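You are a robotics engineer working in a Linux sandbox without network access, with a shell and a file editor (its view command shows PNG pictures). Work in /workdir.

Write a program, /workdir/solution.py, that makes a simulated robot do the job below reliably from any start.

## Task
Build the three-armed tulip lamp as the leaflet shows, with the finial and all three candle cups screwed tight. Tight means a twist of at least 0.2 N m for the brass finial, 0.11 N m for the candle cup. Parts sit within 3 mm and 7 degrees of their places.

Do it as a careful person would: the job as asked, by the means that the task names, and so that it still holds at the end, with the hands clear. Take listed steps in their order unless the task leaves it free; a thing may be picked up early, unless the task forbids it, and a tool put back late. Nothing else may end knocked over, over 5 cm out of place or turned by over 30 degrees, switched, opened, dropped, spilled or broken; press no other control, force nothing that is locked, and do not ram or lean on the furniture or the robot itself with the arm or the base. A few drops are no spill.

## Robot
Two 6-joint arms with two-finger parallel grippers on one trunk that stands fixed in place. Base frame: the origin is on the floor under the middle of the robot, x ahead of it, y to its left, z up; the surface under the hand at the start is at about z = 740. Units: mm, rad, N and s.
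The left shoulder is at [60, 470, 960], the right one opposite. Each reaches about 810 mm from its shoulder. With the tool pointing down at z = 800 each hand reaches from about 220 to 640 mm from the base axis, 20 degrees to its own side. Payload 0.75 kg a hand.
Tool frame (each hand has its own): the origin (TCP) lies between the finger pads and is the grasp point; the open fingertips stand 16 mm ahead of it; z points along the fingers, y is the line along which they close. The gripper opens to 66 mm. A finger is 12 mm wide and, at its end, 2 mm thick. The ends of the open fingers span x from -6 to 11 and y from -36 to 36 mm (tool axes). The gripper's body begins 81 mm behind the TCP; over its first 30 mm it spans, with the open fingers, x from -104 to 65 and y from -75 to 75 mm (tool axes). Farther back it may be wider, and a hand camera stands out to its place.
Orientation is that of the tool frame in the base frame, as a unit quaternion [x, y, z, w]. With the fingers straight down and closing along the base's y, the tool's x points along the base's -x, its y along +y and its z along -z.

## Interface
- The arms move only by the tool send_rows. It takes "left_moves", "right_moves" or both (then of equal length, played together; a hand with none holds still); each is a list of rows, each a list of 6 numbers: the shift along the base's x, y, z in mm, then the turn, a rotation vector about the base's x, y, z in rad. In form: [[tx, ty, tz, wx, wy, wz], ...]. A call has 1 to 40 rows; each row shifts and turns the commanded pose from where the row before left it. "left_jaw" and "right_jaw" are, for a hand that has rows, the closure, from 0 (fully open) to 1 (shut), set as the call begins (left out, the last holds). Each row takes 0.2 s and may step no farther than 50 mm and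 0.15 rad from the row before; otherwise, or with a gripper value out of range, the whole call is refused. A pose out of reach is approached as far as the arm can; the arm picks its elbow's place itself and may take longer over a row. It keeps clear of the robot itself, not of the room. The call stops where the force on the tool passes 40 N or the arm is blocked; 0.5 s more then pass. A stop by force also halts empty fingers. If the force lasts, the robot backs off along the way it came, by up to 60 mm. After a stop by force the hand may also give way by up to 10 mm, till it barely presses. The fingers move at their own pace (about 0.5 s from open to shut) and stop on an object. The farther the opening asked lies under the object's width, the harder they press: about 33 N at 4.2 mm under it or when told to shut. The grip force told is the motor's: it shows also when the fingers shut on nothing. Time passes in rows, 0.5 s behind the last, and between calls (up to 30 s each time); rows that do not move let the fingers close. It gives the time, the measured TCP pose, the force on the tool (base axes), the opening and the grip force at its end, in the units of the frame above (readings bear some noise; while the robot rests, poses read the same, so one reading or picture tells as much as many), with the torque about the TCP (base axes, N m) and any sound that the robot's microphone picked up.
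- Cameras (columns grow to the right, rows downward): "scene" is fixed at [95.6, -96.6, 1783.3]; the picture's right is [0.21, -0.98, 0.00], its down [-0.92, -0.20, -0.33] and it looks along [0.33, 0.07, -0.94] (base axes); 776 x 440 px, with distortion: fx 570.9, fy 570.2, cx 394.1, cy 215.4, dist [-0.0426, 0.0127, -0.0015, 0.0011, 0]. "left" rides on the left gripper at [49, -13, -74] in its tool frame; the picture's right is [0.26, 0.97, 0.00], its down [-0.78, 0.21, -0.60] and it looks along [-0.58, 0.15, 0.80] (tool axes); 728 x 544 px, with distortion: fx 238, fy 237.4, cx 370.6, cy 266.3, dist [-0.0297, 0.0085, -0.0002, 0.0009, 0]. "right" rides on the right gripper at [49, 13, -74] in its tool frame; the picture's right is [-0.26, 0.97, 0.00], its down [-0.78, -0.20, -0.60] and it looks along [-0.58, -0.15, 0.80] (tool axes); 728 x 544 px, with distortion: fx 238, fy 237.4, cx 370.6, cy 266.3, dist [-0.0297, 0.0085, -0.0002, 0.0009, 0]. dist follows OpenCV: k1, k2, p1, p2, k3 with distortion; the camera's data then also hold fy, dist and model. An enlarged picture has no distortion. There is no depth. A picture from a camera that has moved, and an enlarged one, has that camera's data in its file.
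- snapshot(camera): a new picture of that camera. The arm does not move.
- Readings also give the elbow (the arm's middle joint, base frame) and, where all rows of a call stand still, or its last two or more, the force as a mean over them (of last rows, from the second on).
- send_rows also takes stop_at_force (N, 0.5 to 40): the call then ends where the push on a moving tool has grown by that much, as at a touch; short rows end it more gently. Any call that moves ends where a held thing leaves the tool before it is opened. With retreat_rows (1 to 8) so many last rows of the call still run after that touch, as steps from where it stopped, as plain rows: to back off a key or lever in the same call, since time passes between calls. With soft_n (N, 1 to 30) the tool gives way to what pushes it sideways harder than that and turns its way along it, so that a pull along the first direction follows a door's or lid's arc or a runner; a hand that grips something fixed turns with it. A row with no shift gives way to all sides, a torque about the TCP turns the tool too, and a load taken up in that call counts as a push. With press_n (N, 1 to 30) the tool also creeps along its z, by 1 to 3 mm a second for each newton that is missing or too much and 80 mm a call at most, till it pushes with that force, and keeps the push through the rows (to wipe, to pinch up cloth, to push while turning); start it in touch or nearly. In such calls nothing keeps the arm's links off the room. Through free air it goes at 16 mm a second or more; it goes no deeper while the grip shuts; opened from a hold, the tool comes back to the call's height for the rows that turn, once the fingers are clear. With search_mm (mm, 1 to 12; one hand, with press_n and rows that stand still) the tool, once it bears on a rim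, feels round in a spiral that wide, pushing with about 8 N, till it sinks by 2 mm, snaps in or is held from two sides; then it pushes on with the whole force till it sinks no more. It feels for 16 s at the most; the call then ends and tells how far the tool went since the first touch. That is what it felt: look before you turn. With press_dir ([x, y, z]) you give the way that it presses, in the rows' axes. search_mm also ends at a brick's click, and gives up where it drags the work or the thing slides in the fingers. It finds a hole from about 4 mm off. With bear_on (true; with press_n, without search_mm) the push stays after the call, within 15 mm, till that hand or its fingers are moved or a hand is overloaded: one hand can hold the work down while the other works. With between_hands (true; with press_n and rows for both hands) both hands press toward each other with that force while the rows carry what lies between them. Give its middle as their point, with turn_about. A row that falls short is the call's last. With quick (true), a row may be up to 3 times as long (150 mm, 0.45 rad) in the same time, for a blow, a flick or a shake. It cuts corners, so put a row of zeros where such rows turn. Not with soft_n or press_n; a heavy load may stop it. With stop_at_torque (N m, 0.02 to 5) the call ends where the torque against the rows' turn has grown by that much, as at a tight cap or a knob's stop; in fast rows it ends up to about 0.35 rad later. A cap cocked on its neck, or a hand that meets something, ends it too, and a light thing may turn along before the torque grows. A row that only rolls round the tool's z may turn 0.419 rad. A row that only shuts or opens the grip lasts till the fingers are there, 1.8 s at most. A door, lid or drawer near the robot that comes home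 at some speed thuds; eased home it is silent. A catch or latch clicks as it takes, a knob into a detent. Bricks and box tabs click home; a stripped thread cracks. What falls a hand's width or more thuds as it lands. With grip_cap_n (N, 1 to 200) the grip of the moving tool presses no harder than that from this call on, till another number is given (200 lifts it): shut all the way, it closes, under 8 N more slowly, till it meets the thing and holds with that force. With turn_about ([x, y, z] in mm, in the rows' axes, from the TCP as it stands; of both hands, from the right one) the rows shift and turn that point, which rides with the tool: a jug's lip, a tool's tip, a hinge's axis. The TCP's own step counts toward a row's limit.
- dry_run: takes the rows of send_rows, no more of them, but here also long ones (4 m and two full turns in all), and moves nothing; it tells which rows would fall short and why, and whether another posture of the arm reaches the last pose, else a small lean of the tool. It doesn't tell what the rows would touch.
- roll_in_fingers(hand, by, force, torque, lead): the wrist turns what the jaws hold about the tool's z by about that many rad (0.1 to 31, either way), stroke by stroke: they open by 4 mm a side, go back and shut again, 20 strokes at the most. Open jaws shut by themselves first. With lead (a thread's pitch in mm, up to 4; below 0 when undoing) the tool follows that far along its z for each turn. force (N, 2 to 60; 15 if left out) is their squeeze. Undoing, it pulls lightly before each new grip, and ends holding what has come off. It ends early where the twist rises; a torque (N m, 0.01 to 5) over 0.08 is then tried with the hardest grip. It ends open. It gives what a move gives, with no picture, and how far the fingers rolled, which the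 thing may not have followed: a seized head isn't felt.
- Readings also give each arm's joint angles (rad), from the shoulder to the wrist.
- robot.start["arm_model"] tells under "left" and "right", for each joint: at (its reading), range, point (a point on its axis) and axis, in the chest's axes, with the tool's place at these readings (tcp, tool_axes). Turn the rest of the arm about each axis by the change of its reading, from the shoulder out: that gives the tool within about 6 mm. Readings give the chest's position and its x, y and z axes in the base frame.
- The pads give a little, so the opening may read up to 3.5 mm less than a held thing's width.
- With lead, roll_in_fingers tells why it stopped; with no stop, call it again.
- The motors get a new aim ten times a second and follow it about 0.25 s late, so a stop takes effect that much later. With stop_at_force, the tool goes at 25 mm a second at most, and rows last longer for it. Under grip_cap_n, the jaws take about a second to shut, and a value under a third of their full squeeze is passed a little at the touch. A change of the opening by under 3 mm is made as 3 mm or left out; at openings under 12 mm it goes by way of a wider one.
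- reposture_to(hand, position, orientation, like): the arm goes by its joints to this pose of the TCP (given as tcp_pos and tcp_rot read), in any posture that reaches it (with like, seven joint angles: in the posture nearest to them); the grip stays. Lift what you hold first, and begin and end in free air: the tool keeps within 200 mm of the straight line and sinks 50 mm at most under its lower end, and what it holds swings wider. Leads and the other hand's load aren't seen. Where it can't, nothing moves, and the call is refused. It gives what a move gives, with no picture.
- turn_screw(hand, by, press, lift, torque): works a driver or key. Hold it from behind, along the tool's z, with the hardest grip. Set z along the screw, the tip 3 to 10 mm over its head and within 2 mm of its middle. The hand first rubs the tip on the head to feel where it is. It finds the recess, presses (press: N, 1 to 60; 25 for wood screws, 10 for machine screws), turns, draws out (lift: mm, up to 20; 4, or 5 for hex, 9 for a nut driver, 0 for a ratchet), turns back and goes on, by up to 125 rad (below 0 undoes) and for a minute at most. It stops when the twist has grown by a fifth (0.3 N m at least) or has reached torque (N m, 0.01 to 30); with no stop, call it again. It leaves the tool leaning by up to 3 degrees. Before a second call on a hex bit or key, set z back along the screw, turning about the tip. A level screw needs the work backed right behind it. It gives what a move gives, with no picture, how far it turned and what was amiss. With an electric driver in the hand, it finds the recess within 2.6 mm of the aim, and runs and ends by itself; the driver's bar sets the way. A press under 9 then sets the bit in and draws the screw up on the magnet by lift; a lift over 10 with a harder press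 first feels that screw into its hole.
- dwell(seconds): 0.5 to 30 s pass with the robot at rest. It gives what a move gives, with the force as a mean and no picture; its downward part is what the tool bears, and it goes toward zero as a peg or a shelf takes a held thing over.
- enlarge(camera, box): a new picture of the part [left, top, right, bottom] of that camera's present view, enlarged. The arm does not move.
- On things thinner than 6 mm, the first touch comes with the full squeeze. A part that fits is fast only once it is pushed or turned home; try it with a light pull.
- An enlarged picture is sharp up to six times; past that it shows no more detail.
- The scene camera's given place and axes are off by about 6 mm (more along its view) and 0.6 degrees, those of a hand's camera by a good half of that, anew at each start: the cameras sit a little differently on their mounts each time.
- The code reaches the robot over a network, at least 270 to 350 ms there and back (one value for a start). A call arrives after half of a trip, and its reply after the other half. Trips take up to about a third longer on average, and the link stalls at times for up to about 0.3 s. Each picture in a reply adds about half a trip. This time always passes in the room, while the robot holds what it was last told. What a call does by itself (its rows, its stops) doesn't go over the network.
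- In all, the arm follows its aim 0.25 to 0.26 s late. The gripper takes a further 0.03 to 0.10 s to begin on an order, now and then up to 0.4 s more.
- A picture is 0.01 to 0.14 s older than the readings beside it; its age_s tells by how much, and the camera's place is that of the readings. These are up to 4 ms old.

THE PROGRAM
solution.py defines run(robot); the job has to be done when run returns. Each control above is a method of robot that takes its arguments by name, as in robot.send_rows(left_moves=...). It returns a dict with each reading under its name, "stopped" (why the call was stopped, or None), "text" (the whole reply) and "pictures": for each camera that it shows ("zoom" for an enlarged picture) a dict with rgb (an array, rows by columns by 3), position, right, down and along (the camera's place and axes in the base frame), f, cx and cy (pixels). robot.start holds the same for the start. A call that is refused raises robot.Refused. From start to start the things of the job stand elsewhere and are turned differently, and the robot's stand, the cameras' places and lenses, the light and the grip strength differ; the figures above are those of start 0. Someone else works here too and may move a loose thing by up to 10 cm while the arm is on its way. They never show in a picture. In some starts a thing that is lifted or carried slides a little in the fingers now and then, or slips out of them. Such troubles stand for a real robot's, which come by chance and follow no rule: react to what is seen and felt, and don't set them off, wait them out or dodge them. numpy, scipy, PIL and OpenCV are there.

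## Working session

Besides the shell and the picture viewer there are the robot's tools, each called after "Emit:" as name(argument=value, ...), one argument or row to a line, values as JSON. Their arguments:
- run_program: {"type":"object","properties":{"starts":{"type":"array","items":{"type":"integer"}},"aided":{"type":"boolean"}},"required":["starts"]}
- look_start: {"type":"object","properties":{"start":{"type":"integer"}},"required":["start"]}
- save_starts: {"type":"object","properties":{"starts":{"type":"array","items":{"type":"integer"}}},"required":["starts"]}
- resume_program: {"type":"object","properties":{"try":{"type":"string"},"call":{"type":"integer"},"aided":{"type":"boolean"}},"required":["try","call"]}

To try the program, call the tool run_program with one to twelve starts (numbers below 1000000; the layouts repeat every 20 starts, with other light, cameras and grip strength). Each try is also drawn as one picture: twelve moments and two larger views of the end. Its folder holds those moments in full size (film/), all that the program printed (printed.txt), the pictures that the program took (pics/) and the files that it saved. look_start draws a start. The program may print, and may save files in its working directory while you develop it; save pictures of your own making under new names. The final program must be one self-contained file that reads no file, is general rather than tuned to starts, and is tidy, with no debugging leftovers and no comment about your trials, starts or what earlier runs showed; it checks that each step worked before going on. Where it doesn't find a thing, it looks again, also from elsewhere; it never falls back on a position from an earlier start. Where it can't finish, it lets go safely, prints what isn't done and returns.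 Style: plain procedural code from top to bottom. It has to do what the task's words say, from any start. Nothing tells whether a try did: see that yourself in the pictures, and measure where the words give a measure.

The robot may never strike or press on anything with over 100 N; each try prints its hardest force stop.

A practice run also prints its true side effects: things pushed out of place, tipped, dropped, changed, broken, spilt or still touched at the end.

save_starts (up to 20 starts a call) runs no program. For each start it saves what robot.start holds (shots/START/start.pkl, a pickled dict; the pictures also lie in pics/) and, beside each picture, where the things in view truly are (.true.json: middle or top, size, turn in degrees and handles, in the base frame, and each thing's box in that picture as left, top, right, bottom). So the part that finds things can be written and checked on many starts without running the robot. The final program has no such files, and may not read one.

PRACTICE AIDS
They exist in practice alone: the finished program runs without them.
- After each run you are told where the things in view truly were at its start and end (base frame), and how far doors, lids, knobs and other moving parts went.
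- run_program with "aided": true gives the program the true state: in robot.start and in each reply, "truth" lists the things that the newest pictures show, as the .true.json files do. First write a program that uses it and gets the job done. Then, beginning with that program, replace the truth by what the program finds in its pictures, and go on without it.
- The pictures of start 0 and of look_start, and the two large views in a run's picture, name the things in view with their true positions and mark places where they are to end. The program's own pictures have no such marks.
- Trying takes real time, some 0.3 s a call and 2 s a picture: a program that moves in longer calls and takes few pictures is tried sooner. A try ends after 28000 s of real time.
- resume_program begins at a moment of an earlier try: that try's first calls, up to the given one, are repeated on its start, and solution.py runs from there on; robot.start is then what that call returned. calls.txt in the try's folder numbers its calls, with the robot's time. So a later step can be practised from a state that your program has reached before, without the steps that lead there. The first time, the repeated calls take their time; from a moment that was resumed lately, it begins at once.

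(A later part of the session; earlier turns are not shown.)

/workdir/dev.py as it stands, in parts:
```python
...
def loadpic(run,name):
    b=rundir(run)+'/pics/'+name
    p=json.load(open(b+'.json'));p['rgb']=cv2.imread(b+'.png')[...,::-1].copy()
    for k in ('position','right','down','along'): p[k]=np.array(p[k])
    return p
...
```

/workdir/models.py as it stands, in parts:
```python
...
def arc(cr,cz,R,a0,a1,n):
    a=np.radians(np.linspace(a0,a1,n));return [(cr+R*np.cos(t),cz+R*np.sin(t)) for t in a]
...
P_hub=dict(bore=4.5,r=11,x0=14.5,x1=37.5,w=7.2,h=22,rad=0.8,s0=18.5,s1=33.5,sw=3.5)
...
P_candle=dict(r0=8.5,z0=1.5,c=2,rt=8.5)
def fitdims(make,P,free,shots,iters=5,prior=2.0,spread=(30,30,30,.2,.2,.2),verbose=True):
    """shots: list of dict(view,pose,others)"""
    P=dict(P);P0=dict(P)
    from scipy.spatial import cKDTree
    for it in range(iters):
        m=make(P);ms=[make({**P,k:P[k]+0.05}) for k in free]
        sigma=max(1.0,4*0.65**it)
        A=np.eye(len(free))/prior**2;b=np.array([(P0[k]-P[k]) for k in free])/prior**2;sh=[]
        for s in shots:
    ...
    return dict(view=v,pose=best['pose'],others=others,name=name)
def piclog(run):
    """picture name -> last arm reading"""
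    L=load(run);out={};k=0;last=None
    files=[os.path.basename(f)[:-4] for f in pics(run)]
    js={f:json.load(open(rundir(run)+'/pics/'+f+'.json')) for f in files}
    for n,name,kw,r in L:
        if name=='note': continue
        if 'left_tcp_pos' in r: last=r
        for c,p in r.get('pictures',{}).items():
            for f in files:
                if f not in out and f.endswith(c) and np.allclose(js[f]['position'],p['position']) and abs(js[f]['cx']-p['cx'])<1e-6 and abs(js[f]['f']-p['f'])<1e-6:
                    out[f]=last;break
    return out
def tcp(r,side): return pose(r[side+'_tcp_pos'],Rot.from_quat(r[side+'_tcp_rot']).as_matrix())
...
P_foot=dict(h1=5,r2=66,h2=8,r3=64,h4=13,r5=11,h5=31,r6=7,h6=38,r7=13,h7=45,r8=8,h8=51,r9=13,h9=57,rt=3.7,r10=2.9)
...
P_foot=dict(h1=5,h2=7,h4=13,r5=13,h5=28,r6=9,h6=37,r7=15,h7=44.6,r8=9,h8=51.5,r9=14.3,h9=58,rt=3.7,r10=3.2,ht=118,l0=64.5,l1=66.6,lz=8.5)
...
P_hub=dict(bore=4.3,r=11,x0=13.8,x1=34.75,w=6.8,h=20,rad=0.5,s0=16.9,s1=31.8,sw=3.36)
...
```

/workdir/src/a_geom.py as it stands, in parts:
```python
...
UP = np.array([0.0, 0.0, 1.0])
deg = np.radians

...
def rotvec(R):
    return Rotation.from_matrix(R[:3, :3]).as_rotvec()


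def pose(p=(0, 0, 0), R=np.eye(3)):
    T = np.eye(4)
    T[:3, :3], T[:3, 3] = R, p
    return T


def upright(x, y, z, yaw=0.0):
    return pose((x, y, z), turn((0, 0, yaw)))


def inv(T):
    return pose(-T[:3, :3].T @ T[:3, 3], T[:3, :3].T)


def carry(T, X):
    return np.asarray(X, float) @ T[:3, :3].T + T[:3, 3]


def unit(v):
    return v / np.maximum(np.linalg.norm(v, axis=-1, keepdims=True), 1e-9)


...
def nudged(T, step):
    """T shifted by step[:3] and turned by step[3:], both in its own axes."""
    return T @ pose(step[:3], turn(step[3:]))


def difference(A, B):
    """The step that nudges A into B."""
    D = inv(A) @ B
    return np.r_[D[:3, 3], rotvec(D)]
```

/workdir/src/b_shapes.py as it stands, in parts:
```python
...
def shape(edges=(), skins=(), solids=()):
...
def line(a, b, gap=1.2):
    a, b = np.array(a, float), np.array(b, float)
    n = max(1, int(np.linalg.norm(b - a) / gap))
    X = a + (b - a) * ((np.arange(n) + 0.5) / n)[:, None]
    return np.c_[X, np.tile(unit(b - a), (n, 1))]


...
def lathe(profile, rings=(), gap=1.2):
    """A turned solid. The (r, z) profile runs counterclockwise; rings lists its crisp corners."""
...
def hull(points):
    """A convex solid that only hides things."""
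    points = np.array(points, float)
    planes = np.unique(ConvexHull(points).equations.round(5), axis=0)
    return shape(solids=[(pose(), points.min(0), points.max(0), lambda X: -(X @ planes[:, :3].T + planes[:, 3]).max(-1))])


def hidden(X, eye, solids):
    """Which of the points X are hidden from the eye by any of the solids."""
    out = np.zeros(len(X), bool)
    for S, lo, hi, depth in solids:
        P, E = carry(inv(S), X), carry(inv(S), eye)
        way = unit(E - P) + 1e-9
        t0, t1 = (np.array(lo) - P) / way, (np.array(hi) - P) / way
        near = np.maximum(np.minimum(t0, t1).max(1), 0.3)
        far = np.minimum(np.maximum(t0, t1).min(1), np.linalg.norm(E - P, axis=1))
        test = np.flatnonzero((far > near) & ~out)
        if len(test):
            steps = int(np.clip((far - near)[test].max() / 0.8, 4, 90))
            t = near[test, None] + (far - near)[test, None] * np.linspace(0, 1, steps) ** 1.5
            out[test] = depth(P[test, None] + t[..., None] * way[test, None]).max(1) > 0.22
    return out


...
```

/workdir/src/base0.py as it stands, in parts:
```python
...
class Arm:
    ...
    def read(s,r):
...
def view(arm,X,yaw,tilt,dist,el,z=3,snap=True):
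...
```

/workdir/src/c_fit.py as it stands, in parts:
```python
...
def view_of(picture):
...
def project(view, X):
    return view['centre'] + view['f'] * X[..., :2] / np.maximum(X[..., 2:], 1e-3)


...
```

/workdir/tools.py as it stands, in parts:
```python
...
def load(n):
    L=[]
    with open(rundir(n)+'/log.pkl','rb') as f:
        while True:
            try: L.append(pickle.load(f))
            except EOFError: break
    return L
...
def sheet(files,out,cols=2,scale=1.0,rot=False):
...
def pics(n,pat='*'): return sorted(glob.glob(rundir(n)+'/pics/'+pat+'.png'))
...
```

View /workdir/v/a.png

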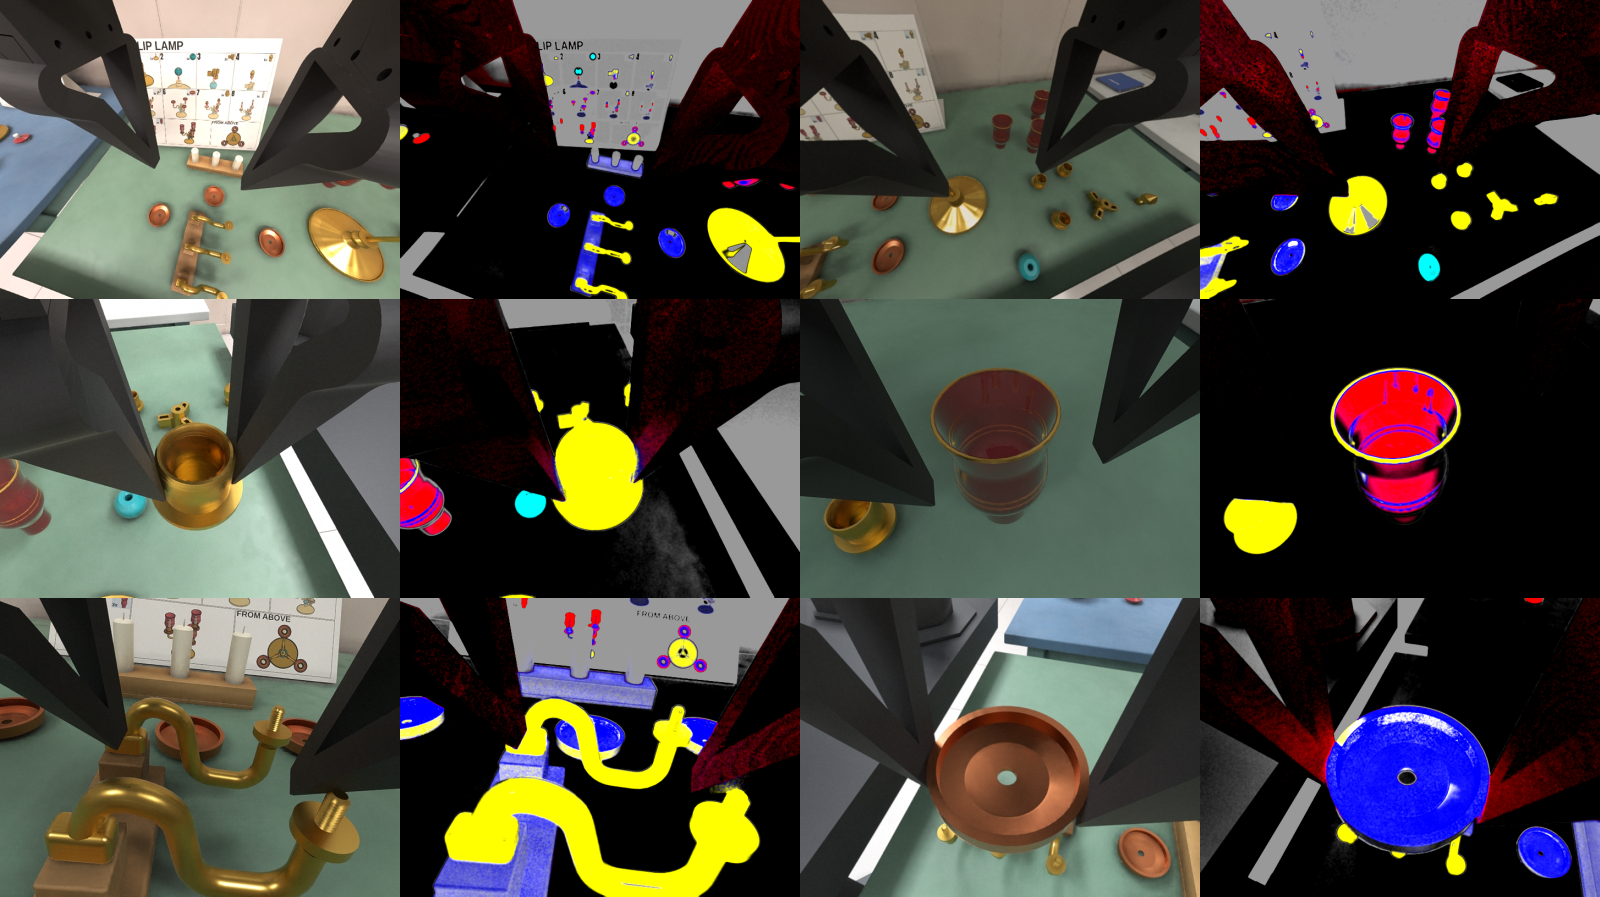

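```bash
cd /workdir && cat > t3.py <<'EOF'
from models import *
R9=piclog((9,0))
fs=[os.path.basename(f)[:-4] for f in pics((9,0),'*_left')][-5:]
ims=[]
def rect(n,plane):
    v=view_of(loadpic((9,0),n));r=R9[n];C=inv(tcp(r,'left'))@v['told'];w=r['left_grip_width']
    k=5;xs=np.arange(-40,60,1/k);zs=np.arange(-80,25,1/k)
    X,Z=np.meshgrid(xs,zs);P=np.stack([X,X*0+plane*w/2,Z],-1)
    Q=carry(inv(C),P);uv=project(v,Q).astype(np.float32)
    im=cv2.remap(v['image'],uv[...,0],uv[...,1],cv2.INTER_LINEAR)
    im=np.clip((im/255)**0.45*300,0,255).astype(np.uint8)[...,::-1].copy()
    for x in range(-40,60,10): cv2.line(im,((x+40)*k,0),((x+40)*k,600),(0,0,255) if x==0 else (200,120,0));cv2.putText(im,str(x),((x+40)*k+2,10),0,.35,(0,0,255))
    for z in range(-80,25,10): cv2.line(im,(0,(z+80)*k),(600,(z+80)*k),(0,0,255) if z==0 else (200,120,0));cv2.putText(im,str(z),(2,(z+80)*k-2),0,.35,(0,0,255))
    print(n,w,C[:3,3]);return im
sheet([rect(fs[0],1),rect(fs[0],-1),rect(fs[2],1)],'v/a.png',3)
EOF
python3 t3.py
```

```text
387_left 66.0 [ 48.954 -12.754 -73.124]
387_left 66.0 [ 48.954 -12.754 -73.124]
393_left 35.0 [ 49.012 -12.294 -72.997]
```

View /workdir/v/a.png

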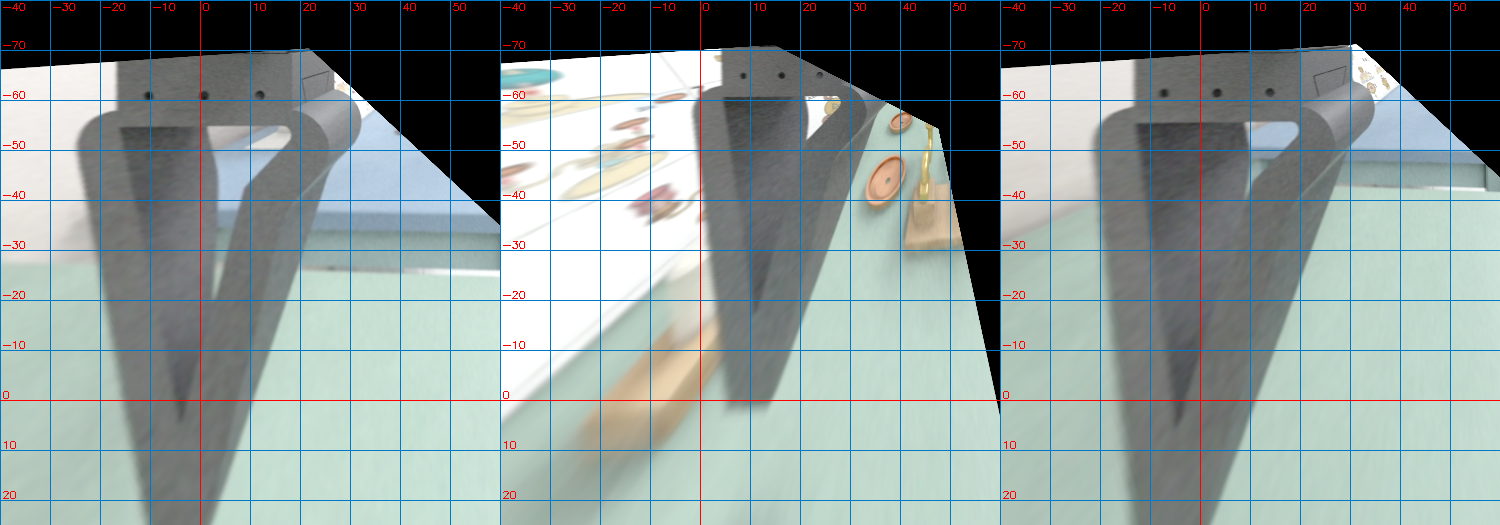

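```bash
cd /workdir && python3 - <<'EOF'
s=open('src/b_shapes.py').read()
a=s.index('def hidden')
s=s[:a]+'''def blocked(X, way, solids, start, end, sink):
    """Which of the lines from X along way, between start and end, sink that deep into a solid."""
    out = np.zeros(len(X), bool)
    for S, lo, hi, depth in solids:
        P, W = (X - S[:3, 3]) @ S[:3, :3], way @ S[:3, :3] + 1e-9
        t0, t1 = (np.array(lo) - P) / W, (np.array(hi) - P) / W
        near, far = np.maximum(np.minimum(t0, t1).max(1), start), np.minimum(np.maximum(t0, t1).min(1), end)
        test = np.flatnonzero((far > near) & ~out)
        if len(test):
            length = (far - near)[test, None]
            t = near[test, None] + length * np.linspace(0, 1, int(np.clip(length.max(), 4, 70))) ** 1.4
            out[test] = depth(P[test, None] + t[..., None] * W[test, None]).max(1) > sink
    return out


def outline(model, eye, others=()):
    """The visible edge points of a shape, the direction across the edge at each,
    and whether the shape ends there in that direction."""
    A, B = model['pairs'][:, :6], model['pairs'][:, 6:]
    a, b = (np.einsum('ij,ij->i', P[:, 3:], eye - P[:, :3]) for P in (A, B))
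    k = np.flatnonzero(a * b < 0)
    rim = A[k] + (B[k] - A[k]) * (a[k] / (a[k] - b[k]))[:, None]
    rim = rim[np.unique(np.rint(rim[:, :3] / 0.7), axis=0, return_index=True)[1]]
    edges = model['edges']
    across = np.cross(edges[:, 3:], unit(eye - edges[:, :3]))
    clear = np.linalg.norm(across, axis=1) > 0.25
    X = np.vstack([rim[:, :3], edges[clear, :3]])
    N = unit(np.vstack([rim[:, 3:], across[clear]]))
    way = unit(eye - X)
    seen = ~blocked(X, way, list(others) + model['solids'], 0.3, np.linalg.norm(eye - X, axis=1), 0.22)
    X, N, way = X[seen], N[seen], way[seen]
    ahead, behind = (blocked(X + side * N, way, model['solids'], -150, 4, 0) for side in (0.8, -0.8))
    return X, np.where((ahead & ~behind)[:, None], -N, N), ahead != behind
'''
open('src/b_shapes.py','w').write(s)
EOF
cat > src/c_fit.py <<'EOF'


# ---------------------------------------------------------------- fitting shapes to pictures
# A view is an undistorted, colour-balanced picture with its lens. An item is (shape, material, pose).
# Poses in this section are in the camera's frame.

def chroma(image):
    image = image + 6
    return np.log(image[..., 0] / image[..., 1]), np.log(image[..., 2] / image[..., 1])


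def colour_balance(rgb):
    """The gains that give the green table top its standard colour."""
    image = cv2.GaussianBlur(rgb.astype(np.float32), (0, 0), 1.0)
    red, blue = chroma(image)
    table = (red < -0.08) & (red > -0.45) & (blue < 0) & (blue > -0.35) & (image[..., 1] > 64)
    return TABLE_COLOUR / np.median(image[table], 0) if table.mean() > 0.02 else np.ones(3)


def view_of(picture, gains):
    rgb = picture['rgb']
    f, cx, cy = picture['f'], picture['cx'], picture['cy']
    if 'dist' in picture:
        lens = np.array([[f, 0, cx], [0, picture['fy'], cy], [0, 0, 1]])
        plain = np.array([[f, 0, cx], [0, f, cy], [0, 0, 1]])
        rgb = cv2.undistort(rgb, lens, np.array(picture['dist'], float), None, plain)
    axes = Rotation.from_matrix(np.array([picture['right'], picture['down'], picture['along']]).T).as_matrix()
    return dict(image=cv2.GaussianBlur((rgb * gains).astype(np.float32), (0, 0), 0.8), f=f, centre=np.array([cx, cy]),
                size=np.array(rgb.shape[1::-1]), told=pose(picture['position'], axes))


def likeness(view, material):
    """How much each pixel looks like the material, from 0 to 1."""
    def above(x, width):
        return np.clip(0.5 + x / (2 * width), 0, 1)

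    if material not in view:
        red, blue = chroma(view['image'])
        light = view['image'].max(-1)
        if material == 'brass':
            like = np.maximum(above(-blue - 0.42, 0.15) * above(-blue - 0.9 * red - 0.05, 0.12),
                              above(light - 235, 15) * above(red + 0.03, 0.03) * above(-blue - 0.06, 0.04))
        elif material == 'copper':
            like = above(red - 0.08, 0.1) * above(-blue - 0.15, 0.08) * above(blue + 1.2 * red + 0.5, 0.15)
        elif material == 'glass':
            like = above(red + 0.02, 0.1) * above(red - 0.2 + above(light - 50, 10) * above(150 - light, 30) * 0.25, 0.08)
        elif material == 'turquoise':
            like = above(-red - 0.42, 0.12) * above(blue + 0.14, 0.06)
        elif material == 'wax':
            like = above(red + 0.11, 0.05) * above(0.14 - red, 0.05) * above(blue + 0.3, 0.08) * above(light - 85, 20)
        else:
            like = above(red + 0.12, 0.05) * above(0.25 - abs(blue), 0.1) * above(85 - light, 15)
        view[material] = like.astype(np.float32)
    return view[material]


def project(view, X):
    return view['centre'] + view['f'] * X[..., :2] / np.maximum(X[..., 2:], 1e-3)


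def ray(view, uv):
    uv = np.asarray(uv, float)
    return np.concatenate([(uv - view['centre']) / view['f'], np.ones(uv.shape[:-1] + (1,))], -1)


def in_picture(view, uv, margin=4):
    return ((uv > margin) & (uv < view['size'] - 1 - margin)).all(-1)


def sample(image, at):
    at = at.astype(np.float32)
    return cv2.remap(image, at[..., 0], at[..., 1], cv2.INTER_LINEAR, borderMode=cv2.BORDER_REPLICATE)


def solids_of(items, T=np.eye(4)):
    return [(T @ at @ S, *rest) for model, _, at in items for S, *rest in model['solids']]


def drawn(view, items, T, others=()):
    """The outline of items that stand in the frame T: for each item its material and its points,
    the directions across them and where it ends. Others are items that may hide them."""
    out = []
    for i, (model, material, at) in enumerate(items):
        back = inv(T @ at)
        solids = solids_of(items[:i] + items[i + 1:], inv(at)) + solids_of(others, back)
        X, N, outer = outline(model, back[:3, 3], solids)
        X, N = carry(at, X), N @ at[:3, :3].T
        keep = in_picture(view, project(view, carry(T, X)))
        if keep.any():
            out.append((material, X[keep], N[keep], outer[keep]))
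    return out


def edges_across(view, material, uv, across, outer, reach):
    """The edges on a short line across each pixel: their offsets and how well they suit (0 to 1)."""
    k = np.arange(-reach - 3, reach + 4)
    lines = [uv[:, None] + side * across[:, None, ::-1] * [1, -1] + k[:, None] * across[:, None] for side in (-2, 0, 2)]
    colour = sum(sample(view['image'], at) for at in lines) / 3
    like = sum(sample(likeness(view, material), at) for at in lines) / 3
    slope = np.linalg.norm(colour[:, 3:-1] - colour[:, 1:-3], axis=-1) / 2
    left, mid, right = slope[:, :-2], slope[:, 1:-1], slope[:, 2:]
    peak = (mid > left) & (mid >= right)
    offset = k[3:-3] + np.where(peak, (right - left) / np.maximum(2 * (2 * mid - left - right), 1e-6), 0)
    contrast = np.maximum(mid - 0.7, 0) / (1.0 + 0.025 * colour[:, 3:-3].mean(-1))
    inside, outside = np.maximum(like[:, :-6], like[:, 1:-5]), like[:, 6:]
    suit = np.where(outer[:, None], (0.05 + 0.95 * inside) * (1 - 0.65 * outside), 0.35 * (inside + outside))
    return offset, peak * suit * contrast ** 2 / (1 + contrast ** 2)


def slide(view, items, T, others, reach, count=1):
    """The poses, shifted across the view by up to reach pixels, at which the outline encloses its colour best."""
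    reach, points = int(reach), []
    score = np.zeros((2 * reach + 1, 2 * reach + 1), np.float32)
    for material, X, N, outer in drawn(view, items, T, others):
        C, across = carry(T, X[outer]), unit((N[outer] @ T[:3, :3].T)[:, :2])
        like = np.pad(cv2.GaussianBlur(likeness(view, material), (0, 0), 1.5), reach + 4, mode='edge')
        for side, weight in ((-3, 1.0), (3, -0.6)):
            for u, v in np.rint(project(view, C) + side * across).astype(int) + 4:
                score += weight * like[v:v + 2 * reach + 1, u:u + 2 * reach + 1]
        points += list(C)
    if len(points) < 10:
        return []
    peaks = np.argwhere((score == ndimage.maximum_filter(score, 11)) & (score > 0.15 * len(points)))
    peaks = peaks[np.argsort(-score[tuple(peaks.T)])[:count]]
    middle = np.mean(points, 0)
    at = project(view, middle)
    return [pose((ray(view, at + p[::-1] - reach) - ray(view, at)) * middle[2]) @ T for p in peaks]


def refine(view, items, T, others, expected, spread, blur=(4, 2.5, 1.6, 1.1, 0.9)):
    """Draws the outline of items onto the edges in the view by moving their frame T, which is held
    to the expected pose by spread (mm and rad in its own axes). Gives the pose, the share of
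    the outline that lies on edges, and what the picture alone tells about the pose."""
    hold = np.diag(1 / np.square(spread))
    result = dict(pose=T, share=0.0, count=0, information=np.zeros((6, 6)))
    for sigma in blur:
        rows = []
        for material, X, N, outer in drawn(view, items, T, others):
            C, across = carry(T, X), unit((N @ T[:3, :3].T)[:, :2])
            g = (np.c_[across, -(across * C[:, :2]).sum(1) / C[:, 2]] * view['f'] / C[:, 2:]) @ T[:3, :3]
            rows.append((np.c_[g, np.cross(X, g)], outer,
                         *edges_across(view, material, project(view, C), across, outer, int(2.5 * sigma + 1))))
        if not rows:
            break
        J, outer, offset, strength = (np.concatenate(v) for v in zip(*rows))
        trust = np.where(outer, 1.0, np.clip(2.0 / sigma, 0, 1) ** 2) / (2.0 * sigma) ** 2
        step, off = np.zeros(6), difference(expected, T)
        for _ in range(4):
            miss = offset - (J @ step)[:, None]
            w = strength * np.exp(-0.5 * (miss / sigma) ** 2)
            total = w.sum(1)
            weighted = J.T * (trust * total / (total + 0.2))
            step = np.linalg.solve(weighted @ J + hold, weighted @ ((w * offset).sum(1) / (total + 1e-9)) - hold @ off)
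        T = nudged(T, step)
        met = (strength * np.exp(-0.5 * (miss / 1.2) ** 2)).max(1)
        result = dict(pose=T, share=met.sum() / np.where(outer, 1, 0.7).sum(), count=len(J), information=weighted @ J)
    return result
EOF
sed -i 's/^deg = np.radians/TABLE_COLOUR = np.array([104.0, 130.0, 112.0])\ndeg = np.radians/' src/a_geom.py
python3 - <<'EOF'
s=open('/workdir/models.py').read()
a=s.index('def fitdims');b=s.index('def piclog')
s=s[:a]+s[b:]
s+='''
MAT=dict(m_bead='turquoise',m_pan='copper',m_candle='wax',m_shade='glass',m_fingers='black')
def items_of(make,P,s=None):
    m=make(P,s['width']) if make.__name__=='m_fingers' else make(P)
    return m if isinstance(m,list) else [(m,MAT.get(make.__name__,'brass'),pose())]
def pts(v,items,T,oth):
    d=drawn(v,items,T,oth)
    if not d: return None
    X,N,outer=(np.concatenate([x[i] for x in d]) for i in(1,2,3))
    return X,project(v,carry(T,X)),unit((N@T[:3,:3].T)[:,:2]),outer,d
def cands(v,d,T,reach):
    return [np.concatenate(x) for x in zip(*[edges_across(v,m,project(v,carry(T,X)),unit((N@T[:3,:3].T)[:,:2]),o,reach) for m,X,N,o in d])]
def fitdims(make,P,free,shots,iters=5,prior=2.0,spread=(30,30,30,.2,.2,.2),verbose=True,s0=4):
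    P=dict(P);P0=dict(P)
    from scipy.spatial import cKDTree
    for it in range(iters):
        sigma=max(1.0,s0*0.65**it);cache={}
        A=np.eye(len(free))/prior**2;b=np.array([(P0[k]-P[k]) for k in free])/prior**2;sh=[]
        for s in shots:
            key=s.get('width')
            if key not in cache: cache[key]=items_of(make,P,s),[items_of(make,{**P,k:P[k]+0.05},s) for k in free]
            m,ms=cache[key]
            v=s['view'];oth=s.get('others',())
            r=refine(v,m,s['pose'],oth,s['pose'],spread,blur=(sigma*1.5,sigma,sigma));s['pose']=T=r['pose'];sh.append(r['share'])
            X,uv,ac,outer,d=pts(v,m,T,oth);C=carry(T,X)
            g=(np.c_[ac,-(ac*C[:,:2]).sum(1)/C[:,2]]*v['f']/C[:,2:])@T[:3,:3];J=np.c_[g,np.cross(X,g)]
            D=[]
            for m2 in ms:
                X2,uv2,ac2,_,_=pts(v,m2,T,oth)
                dd,j=cKDTree(np.c_[X2,abs(ac2)*2]).query(np.c_[X,abs(ac)*2])
                e=((uv2[j]-uv)*unit(ac+ac2[j]*np.sign((ac*ac2[j]).sum(1))[:,None])).sum(1)/0.05
                D.append(np.where((dd<1.0)&(abs(e)<2.0*v['f']/C[:,2]),e,0))
            D=np.array(D).T
            o,st=cands(v,d,T,int(2.5*sigma+1));w=st*np.exp(-0.5*(o/sigma)**2);tot=w.sum(1)
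            wt=tot/(tot+0.2)/(2*sigma)**2;aim=(w*o).sum(1)/np.maximum(tot,1e-9)
            Hpp=(J.T*wt)@J+np.diag(1/np.square(spread));Hpd=(J.T*wt)@D
            K=np.linalg.solve(Hpp,Hpd)
            A+=(D.T*wt)@D-Hpd.T@K;b+=(D.T*wt)@aim-K.T@((J.T*wt)@aim)
        d=np.linalg.solve(A,b)
        for k,x in zip(free,d): P[k]+=float(np.clip(x,-1.5,1.5))
    if verbose:
        sd=np.sqrt(np.diag(np.linalg.inv(A)))
        print(', '.join('%s=%.2f(%.2f)'%(k,P[k],e) for k,e in zip(free,sd)));print('share',np.round(sh,2))
    return {k:round(v,2) for k,v in P.items()}
def picture(v,items,T,oth=(),size=380,S=2,crop=True):
    im=cv2.resize(np.clip(v['image'][...,::-1],0,255).astype(np.uint8),None,fx=S,fy=S,interpolation=cv2.INTER_CUBIC)
    r=pts(v,items,T,oth)
    if r:
        X,uv,ac,outer,d=r;o,s=cands(v,d,T,3);good=(s*np.exp(-0.5*(o/1.2)**2)).max(1)
        for p,g,ou in zip(uv,good,outer):
            cv2.circle(im,tuple(int(x) for x in np.rint(((p+0.5)*S-0.5)*16)),20,((255,0,0) if ou else (255,0,255)) if g>0.2 else (0,0,255),-1,cv2.LINE_AA,4)
        if crop:
            lo=np.maximum(uv.min(0)-20,0).astype(int)*S;hi=(uv.max(0)+20).astype(int)*S;im=im[lo[1]:hi[1],lo[0]:hi[0]]
    k=size/max(im.shape[:2]);return cv2.resize(im,None,fx=k,fy=k,interpolation=cv2.INTER_AREA if k<1 else cv2.INTER_CUBIC)
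_gains={}
def getview(run,name,side=None):
    p=loadpic(run,name)
    if side is None:
        side=name.split('_')[1]
        if side=='zoom':
            r=piclog_c(run)[name];side=min(('left','right'),key=lambda s:abs(np.linalg.norm(np.array(r[s+'_tcp_pos'])-p['position'])-89.6))
    if (run,side) not in _gains: _gains[run,side]=colour_balance(loadpic(run,'000_'+side)['rgb'])
    v=view_of(p,_gains[run,side]);v['side']=side;return v
import functools
piclog_c=functools.lru_cache(None)(piclog)
def start_shot(run,name,items,Ws,reach=100,spread=(15,15,15,.08,.08,.08),others=()):
    v=getview(run,name);best=None
    for W in (Ws if isinstance(Ws,list) else [Ws]):
        T=inv(v['told'])@W
        for T1 in slide(v,items,T,others,reach,2):
            r=refine(v,items,T1,others,T1,spread,blur=(12,8,6,4,3,2,1.5))
            if best is None or r['share']>best['share']: best=r
    return dict(view=v,pose=best['pose'],others=others,name=name)
def m_fingers(p,w):
    out=[]
    for sg in(1,-1):
        tip=[(p['xa'],p['y0'],16),(p['xb'],p['y0'],16),(p['xb'],p['y0']+p['t'],16),(p['xa'],p['y0']+p['t'],16)]
        top=[(p['xa2'],p['yi'],-25),(p['xb2'],p['yi'],-25),(p['xb3'],p['yo'],-25),(p['xa3'],p['yo'],-25)]
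        tip,top=[np.array([(x,sg*(y+w/2),z) for x,y,z in q]) for q in(tip,top)]
        s=hull(np.r_[tip,top])
        s['edges']=np.vstack([line(tip[i],top[i]) for i in range(4)]+[line(tip[i],tip[i-1],0.6) for i in range(4)])
        out.append((s,'black',pose()))
    return out
P_fingers=dict(xa=-6,xb=6,y0=0,t=2,xa2=-15.5,xb2=15.5,yi=3,xb3=15.5,xa3=-15.5,yo=14)
'''
open('/workdir/models.py','w').write(s)
EOF
cat > t1.py <<'EOF'
from models import *
R8=piclog_c(8)
flip=pose((0,0,0),np.diag([-1.,1,-1]))
def held(name,side,dz,yaw=0): return tcp(R8[name],side)@flip@upright(0,0,-dz,yaw)
allims=[]
def job(make,P,free,shots,iters=7,show=None,**kw):
    P=fitdims(make,P,free,shots,iters,**kw)
    for s in (shots if show is None else [shots[i] for i in show]): allims.append(picture(s['view'],items_of(make,P,s),s['pose'],s.get('others',())))
    return P
def zooms(run): return [os.path.basename(f)[:-4] for f in pics(run,'*zoom')]
EOF
cat > t2.py <<'EOF'
from t1 import *
shots=[]
def fshot(run,n,side,reach=30):
    r=piclog_c(run)[n];w=r[side+'_grip_width']
    s=start_shot(run,n,m_fingers(P_fingers,w),tcp(r,side),reach,(4,4,4,.02,.02,.02));s['width']=w;s['told']=inv(s['view']['told'])@tcp(r,side);return s
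for run in((9,0),(9,20)):
    shots+=[fshot(run,n,'left') for n in zooms(run)[-5:-1]]
    shots+=[fshot(run,zooms(run)[4],'right')]
shots+=[fshot(8,'101_zoom','right'),fshot(8,'247_zoom','left'),fshot(5,'076_zoom','left'),fshot(5,'009_zoom','right')]
P=job(m_fingers,P_fingers,['xb','y0','t','xa2','xb2','yi','xb3','yo'],shots,8,show=[0,1,2,3,4,10,11,12],spread=(4,4,4,.02,.02,.02),s0=6)
for s in shots: print(s['name'],s['width'],difference(inv(s['told']),inv(s['pose']))*[1,1,1,1000,1000,1000])
sheet(allims,'v/a.png',4,1,True)
EOF
python3 t2.py
```

```text
xb=4.39(0.11), y0=0.85(0.18), t=1.81(0.12), xa2=-18.78(0.43), xb2=13.02(0.28), yi=4.11(0.18), xb3=13.76(0.34), yo=17.22(0.60)
share [0.79 0.69 0.7  0.68 0.45 0.81 0.77 0.68 0.66 0.68 0.41 0.3  0.72 0.83]
388_zoom 66.0 [ 4.     3.126 -2.925 -4.887  0.08  -3.766]
391_zoom 50.1 [ 3.633  3.771 -3.668 -0.334  0.413 -3.873]
394_zoom 35.0 [ 3.7    4.582 -5.167  5.836 -0.39  -3.165]
397_zoom 20.0 [ 4.209  5.835 -8.498 12.624 -3.08  -1.435]
361_zoom 66.0 [ -5.231  -1.361  -1.185 -92.083  62.919  37.594]
387_zoom 65.9 [  3.573   3.129   1.947  -8.88   -1.732 -10.1  ]
390_zoom 50.0 [ 3.467  4.232  1.157 -3.451 -3.196 -8.916]
393_zoom 34.9 [ 3.351  4.703 -0.063  0.427 -3.15  -9.576]
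396_zoom 20.2 [ 4.236  6.568 -4.619  6.38  -6.244 -8.922]
360_zoom 65.9 [ 1.024  4.661  0.067 -0.489  7.844  2.747]
101_zoom 65.8 [-1.486  1.453 -2.54   1.548  3.43   5.07 ]
247_zoom 66.0 [ -15.505   -7.514   -0.602 -142.973  108.338  -66.964]
076_zoom 66.0 [ 3.907  3.367 -3.082 -4.178  0.048 -2.821]
009_zoom 66.0 [ 0.896  7.534 -0.017 -4.738  8.929 10.64 ]
```

View /workdir/v/a.png

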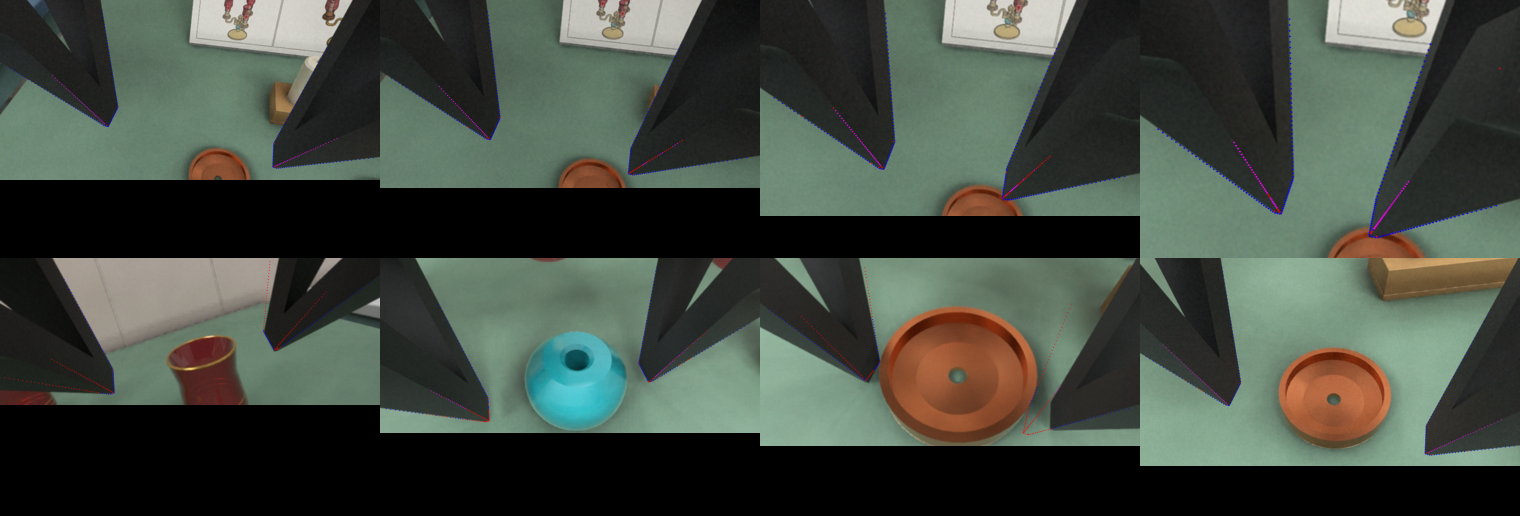

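```bash
cd /workdir && cat > t2.py <<'EOF'
from t1 import *
from scipy.optimize import least_squares
import pickle
NOM={}
def nominal(side):
    sg=1 if side=='left' else -1
    A=np.array([[0.26*sg,0.97,0],[-0.78,0.205*sg,-0.6],[-0.58,0.15*sg,0.8]]).T
    return pose((49,-13*sg,-74),Rot.from_matrix(A).as_matrix())
# mean told mount from the logs
for side in('left','right'):
    Cs=[]
    for run in((9,0),(9,20),8):
        for n,r in piclog_c(run).items():
            if n.endswith(side): Cs.append(difference(nominal(side),inv(tcp(r,side))@view_of({**loadpic(run,n),'rgb':np.zeros((8,8,3),np.uint8)},1)['told']))
    Cs=np.array(Cs);NOM[side]=nudged(nominal(side),np.median(Cs,0));print(side,len(Cs),NOM[side][:3,3],rotvec(NOM[side]).round(4).tolist(),Cs.std(0))
groups=[]
for run in((9,0),(9,20)):
    groups.append(dict(side='left',views=[(getview(run,n),piclog_c(run)[n]['left_grip_width']) for n in zooms(run)[-5:-1]]))
groups.append(dict(side='right',views=[(getview(8,n),w) for n,w in[('101_zoom',66),('141_zoom',66),('013_zoom',66),('181_zoom',0)]]))
for s in range(1,14):
    st=pickle.load(open('shots/%d/start.pkl'%s,'rb'))
    for side in('left','right'):
        p=st['pictures'][side];groups.append(dict(side=side,views=[(view_of(p,colour_balance(p['rgb'])),66)]))
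P=dict(P_fingers)
def lines(p,w):
    out=[]
    for sg in(1,-1):
        f=lambda x,y,z:np.array([x,sg*(y+w/2),z])
        a,b,c=f(p['xa'],p['y0'],16),f(p['xb'],p['y0'],16),f(p['xb'],p['y0']+p['t'],16)
        out+=[(a,f(p['xa2'],p['yi'],-25)),(a,b),(c,f(p['xb3'],p['yo'],-25))]
    return out
for g in groups:
    T=inv(NOM[g['side']]);v,w=g['views'][0]
    g['pose']=refine(v,m_fingers(P,w),T,(),T,(3,3,3,.007,.007,.007),blur=(25,18,12,8,5,3,2))['pose']
free=['xa','xb','y0','t','xa2','yi','xb3','yo']
for it,reach in enumerate((14,8,4,3)):
    obs=[]
    for gi,g in enumerate(groups):
        for v,w in g['views']:
            for li,(a,b) in enumerate(lines(P,w)):
                if w<10 and li%3!=2: continue
                X=a+(b-a)*np.linspace(0.15,0.85,12)[:,None];uv=project(v,carry(g['pose'],X));d=unit(uv[-1]-uv[0]);n=np.array([d[1],-d[0]])
                cen=project(v,carry(g['pose'],np.array([0,np.sign(a[1]+1e-9 if li<3 else a[1]-1e-9)*(w/2+5),0])))
                if n@(uv[5]-cen)<0: n=-n
                o,s=edges_across(v,'black',uv,np.tile(n,(12,1)),np.ones(12,bool),reach);ok=(s.max(1)>0.5)&in_picture(v,uv,20)
                if ok.sum()>3: obs.append((gi,v,w,li,ray(v,(uv+n*o[np.arange(12),s.argmax(1)][:,None])[ok])))
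    def res(x):
        p={**P,**dict(zip(free,x))};D=x[len(free):].reshape(-1,6);Ts=[inv(nudged(NOM[g['side']],d)) for g,d in zip(groups,D)]
        r=[(D/[3,3,3,.006,.006,.006]).ravel()*0.5,(x[:len(free)]-[P_fingers[k] for k in free])/10]
        for gi,v,w,li,R in obs:
            a,b=carry(Ts[gi],np.array(lines(p,w)[li]));n=np.cross(a,b);r.append(R@n/np.hypot(*n[:2])*v['f']/1.5)
        return np.concatenate(r)
    x=np.r_[[P[k] for k in free],np.ravel([difference(NOM[g['side']],inv(g['pose'])) for g in groups])]
    sol=least_squares(res,x,loss='soft_l1',f_scale=1.0,x_scale='jac',max_nfev=6);x=sol.x
    P.update(zip(free,x.round(2).tolist()));D=x[len(free):].reshape(-1,6)
    for g,d in zip(groups,D): g['pose']=inv(nudged(NOM[g['side']],d))
    print(P,np.median(abs(sol.fun))*1.5)
print(D[:3]*[1,1,1,1e3,1e3,1e3],D.mean(0),D.std(0))
EOF
time python3 t2.py
```

```text
left 26 [ 48.706 -12.352 -73.213] [-0.544, -0.4184, 1.2637] [0.272 0.304 0.27  0.001 0.001 0.001]
right 142 [ 48.663  12.994 -72.983] [-0.4485, -0.5823, 1.7588] [0.298 0.314 0.359 0.001 0.001 0.001]
{'xa': -1.79, 'xb': 8.56, 'y0': -0.09, 't': 0.72, 'xa2': -16.14, 'xb2': 15.5, 'yi': 3.79, 'xb3': 16.26, 'xa3': -15.5, 'yo': 19.48} 0.13171481971822932
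{'xa': -1.88, 'xb': 8.36, 'y0': -0.07, 't': 0.87, 'xa2': -15.83, 'xb2': 15.5, 'yi': 3.64, 'xb3': 16.6, 'xa3': -15.5, 'yo': 18.52} 0.09626902619790506
{'xa': -1.39, 'xb': 8.82, 'y0': -0.1, 't': 0.96, 'xa2': -15.46, 'xb2': 15.5, 'yi': 3.66, 'xb3': 17.05, 'xa3': -15.5, 'yo': 18.54} 0.08665144496929994
{'xa': -1.39, 'xb': 8.84, 'y0': -0.1, 't': 0.91, 'xa2': -15.5, 'xb2': 15.5, 'yi': 3.67, 'xb3': 17.06, 'xa3': -15.5, 'yo': 18.54} 0.0857815799109451
[[ 4.251 -0.641 -2.921 -0.294  4.532 -2.345]
 [ 4.026  0.538  1.959 -3.959  2.389 -7.198]
 [-1.449 -2.223 -2.236 -0.122 -4.73   1.643]] [ 0.236  0.625 -0.7   -0.     0.001 -0.   ] [1.494 2.009 4.513 0.002 0.003 0.003]
real	0m34.294s
user	0m37.778s
sys	0m0.580s
```

```bash
cd /workdir && cat >> models.py <<'EOF'
P_fingers=dict(xa=-1.4,xb=8.85,y0=-0.1,t=0.9,xa2=-15.5,xb2=17,yi=3.67,xb3=17.06,xa3=-15.5,yo=18.5)
def m_fingers(p,w):
    out=[]
    for sg in(1,-1):
        tip=[(p['xa'],p['y0'],16),(p['xb'],p['y0'],16),(p['xb'],p['y0']+p['t'],16),(p['xa'],p['y0']+p['t'],16)]
        top=[(p['xa2'],p['yi'],-25),(p['xb2'],p['yi'],-25),(p['xb3'],p['yo'],-25),(p['xa3'],p['yo'],-25)]
        base=[(x,y,z) for x,z in((-23,-52),(26,-52),(-16,-72),(20,-72)) for y in(6,28)]
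        tip,top,base=[np.array([(x,sg*(y+w/2),z) for x,y,z in q]) for q in(tip,top,base)]
        s=hull(np.r_[tip,top])
        s['edges']=np.vstack([line(tip[0],top[0]),line(tip[2],top[2]),line(tip[0],tip[1],0.5)])
        s['solids']+=hull(np.r_[top,base])['solids']
        out.append((s,'black',pose()))
    return out
P_foot.update(h1=4,h2=7,h4=12.6,r5=15,h5=25.5,r6=9.2,h6=36,r7=15,h7=45.5,r8=9,h8=53.7,r9=14,h9=60,rt=3.88,r10=3.05,ht=119,l0=65.0,l1=66.3,lz=7.2)
P_hub.update(bore=4.4,x0=13.7,x1=34.4,w=6.75,h=19.9,rad=0.45,s0=16.7,s1=31.4,sw=3.3)
EOF
cat > t3.py <<'EOF'
from t1 import *
import pickle,time,sys
st=int(sys.argv[1]);run=(9,st)
L=load(run);RP=piclog_c(run)
ms={k:f(P) for k,f,P in[('foot',m_foot,P_foot),('hub',m_hub,P_hub),('bead',m_bead,P_bead),('finial',m_finial,P_finial)]}
rim=lathe(arc(28.6,99.1,0.9,-90,270,9))
def scene(hy): return [(ms['foot'],'brass',upright(390,-103,740)),(ms['hub'],'brass',upright(286,-383,740,np.radians(-64+hy))),(ms['bead'],'turquoise',upright(220,-253,740)),(ms['finial'],'brass',upright(266,-463,740))]+[(rim,'brass',upright(x,y,740)) for x,y in((609,-256),(484,-261),(496,-455))]
names=[os.path.basename(f)[:-4] for f in pics(run,'*_right')][1:61]
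v=getview(run,names[0]);F=m_fingers(P_fingers,66);T=inv(v['told'])@tcp(RP[names[0]],'right')
tool=T
for n in names[:6]: tool=refine(getview(run,n),F,tool,(),T,(3,3,3,.007,.007,.007),blur=(16,10,6,4,2,1.3,1))['pose'];print(difference(inv(T),inv(tool)))
fing=[(m,a,tool) for m,a,_ in F]
out=[];ims=[]
def fit(v,items,W0):
    O=pose(v['told'][:3,3]);it=[(m,a,inv(O)@W) for m,a,W in items];T=W0@O;best=None
    for T1 in slide(v,it,T,fing,35,1)+[T]:
        r=refine(v,it,T1,fing,T,(12,12,12,.06,.06,.06),blur=(8,5,3,2,1.3,0.9,0.9))
        if best is None or r['share']>best['share']: best=r
    return best,it,O
v=getview(run,names[2]);sc=[fit(v,scene(h),inv(v['told']))[0]['share'] for h in(90,-90)];print(sc)
items=scene((90,-90)[int(np.argmax(sc))])
t=time.time()
for n in names:
    v=getview(run,n);r,it,O=fit(v,items,inv(v['told']))
    C=O@inv(r['pose']);out.append(dict(name=n,true=C,told=v['told'],share=r['share'],count=r['count'],info=r['information'],T=r['pose']))
    if len(ims)<6: ims.append(picture(v,it,r['pose'],fing,size=600,crop=False))
print(time.time()-t,np.round([o['share'] for o in out],2))
pickle.dump((out,tool),open('v/cal%d.pkl'%st,'wb'));sheet(ims,'v/a%d.png'%st,3,1,True)
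EOF
(python3 t3.py 20 > v/o20.txt 2>&1 &) ; python3 t3.py 0; sleep 8; cat v/o20.txt
```

```text
[ 0.667  4.247  0.189 -0.002  0.001  0.007]
[ 0.677  4.369  0.194 -0.     0.001  0.007]
[0.722 4.393 0.237 0.001 0.    0.006]
[ 0.805  4.363  0.148 -0.    -0.001  0.007]
[ 0.764  4.282  0.282 -0.001 -0.     0.007]
[ 0.747  4.278  0.232 -0.001 -0.     0.007]
[np.float64(0.5548184957434708), np.float64(0.5551941064763891)]
28.655027151107788 [0.36 0.54 0.56 0.36 0.51 0.42 0.29 0.49 0.35 0.45 0.53 0.43 0.53 0.45 0.54 0.69 0.58 0.63 0.5  0.66 0.41 0.45 0.4  0.51 0.35 0.45 0.48 0.35 0.42 0.46 0.48 0.59 0.38 0.53 0.45 0.33 0.52 0.51 0.46 0.65 0.59 0.34 0.27
 0.46 0.58 0.5  0.34 0.62 0.35 0.41 0.47 0.45 0.41 0.52 0.27 0.4  0.35 0.41 0.38 0.34]
[ 0.084  1.324 -0.032  0.001 -0.     0.   ]
[ 0.054  1.357 -0.071  0.001  0.     0.   ]
[ 0.163  1.342 -0.056  0.001 -0.001 -0.   ]
[ 0.115  1.384 -0.152  0.001 -0.001  0.   ]
[ 0.082  1.327 -0.     0.001 -0.    -0.   ]
[ 0.076  1.316 -0.009  0.001 -0.     0.   ]
[np.float64(0.5691460203618233), np.float64(0.5691457083039675)]
28.872036933898926 [0.62 0.57 0.57 0.5  0.54 0.59 0.48 0.64 0.58 0.54 0.56 0.46 0.55 0.55 0.57 0.71 0.61 0.67 0.63 0.74 0.43 0.48 0.65 0.54 0.57 0.63 0.56 0.52 0.55 0.52 0.63 0.61 0.48 0.53 0.58 0.52 0.55 0.63 0.55 0.67 0.6  0.46 0.45
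 0.57 0.64 0.54 0.47 0.6  0.58 0.56 0.55 0.59 0.46 0.53 0.48 0.55 0.59 0.51 0.41 0.54]
```

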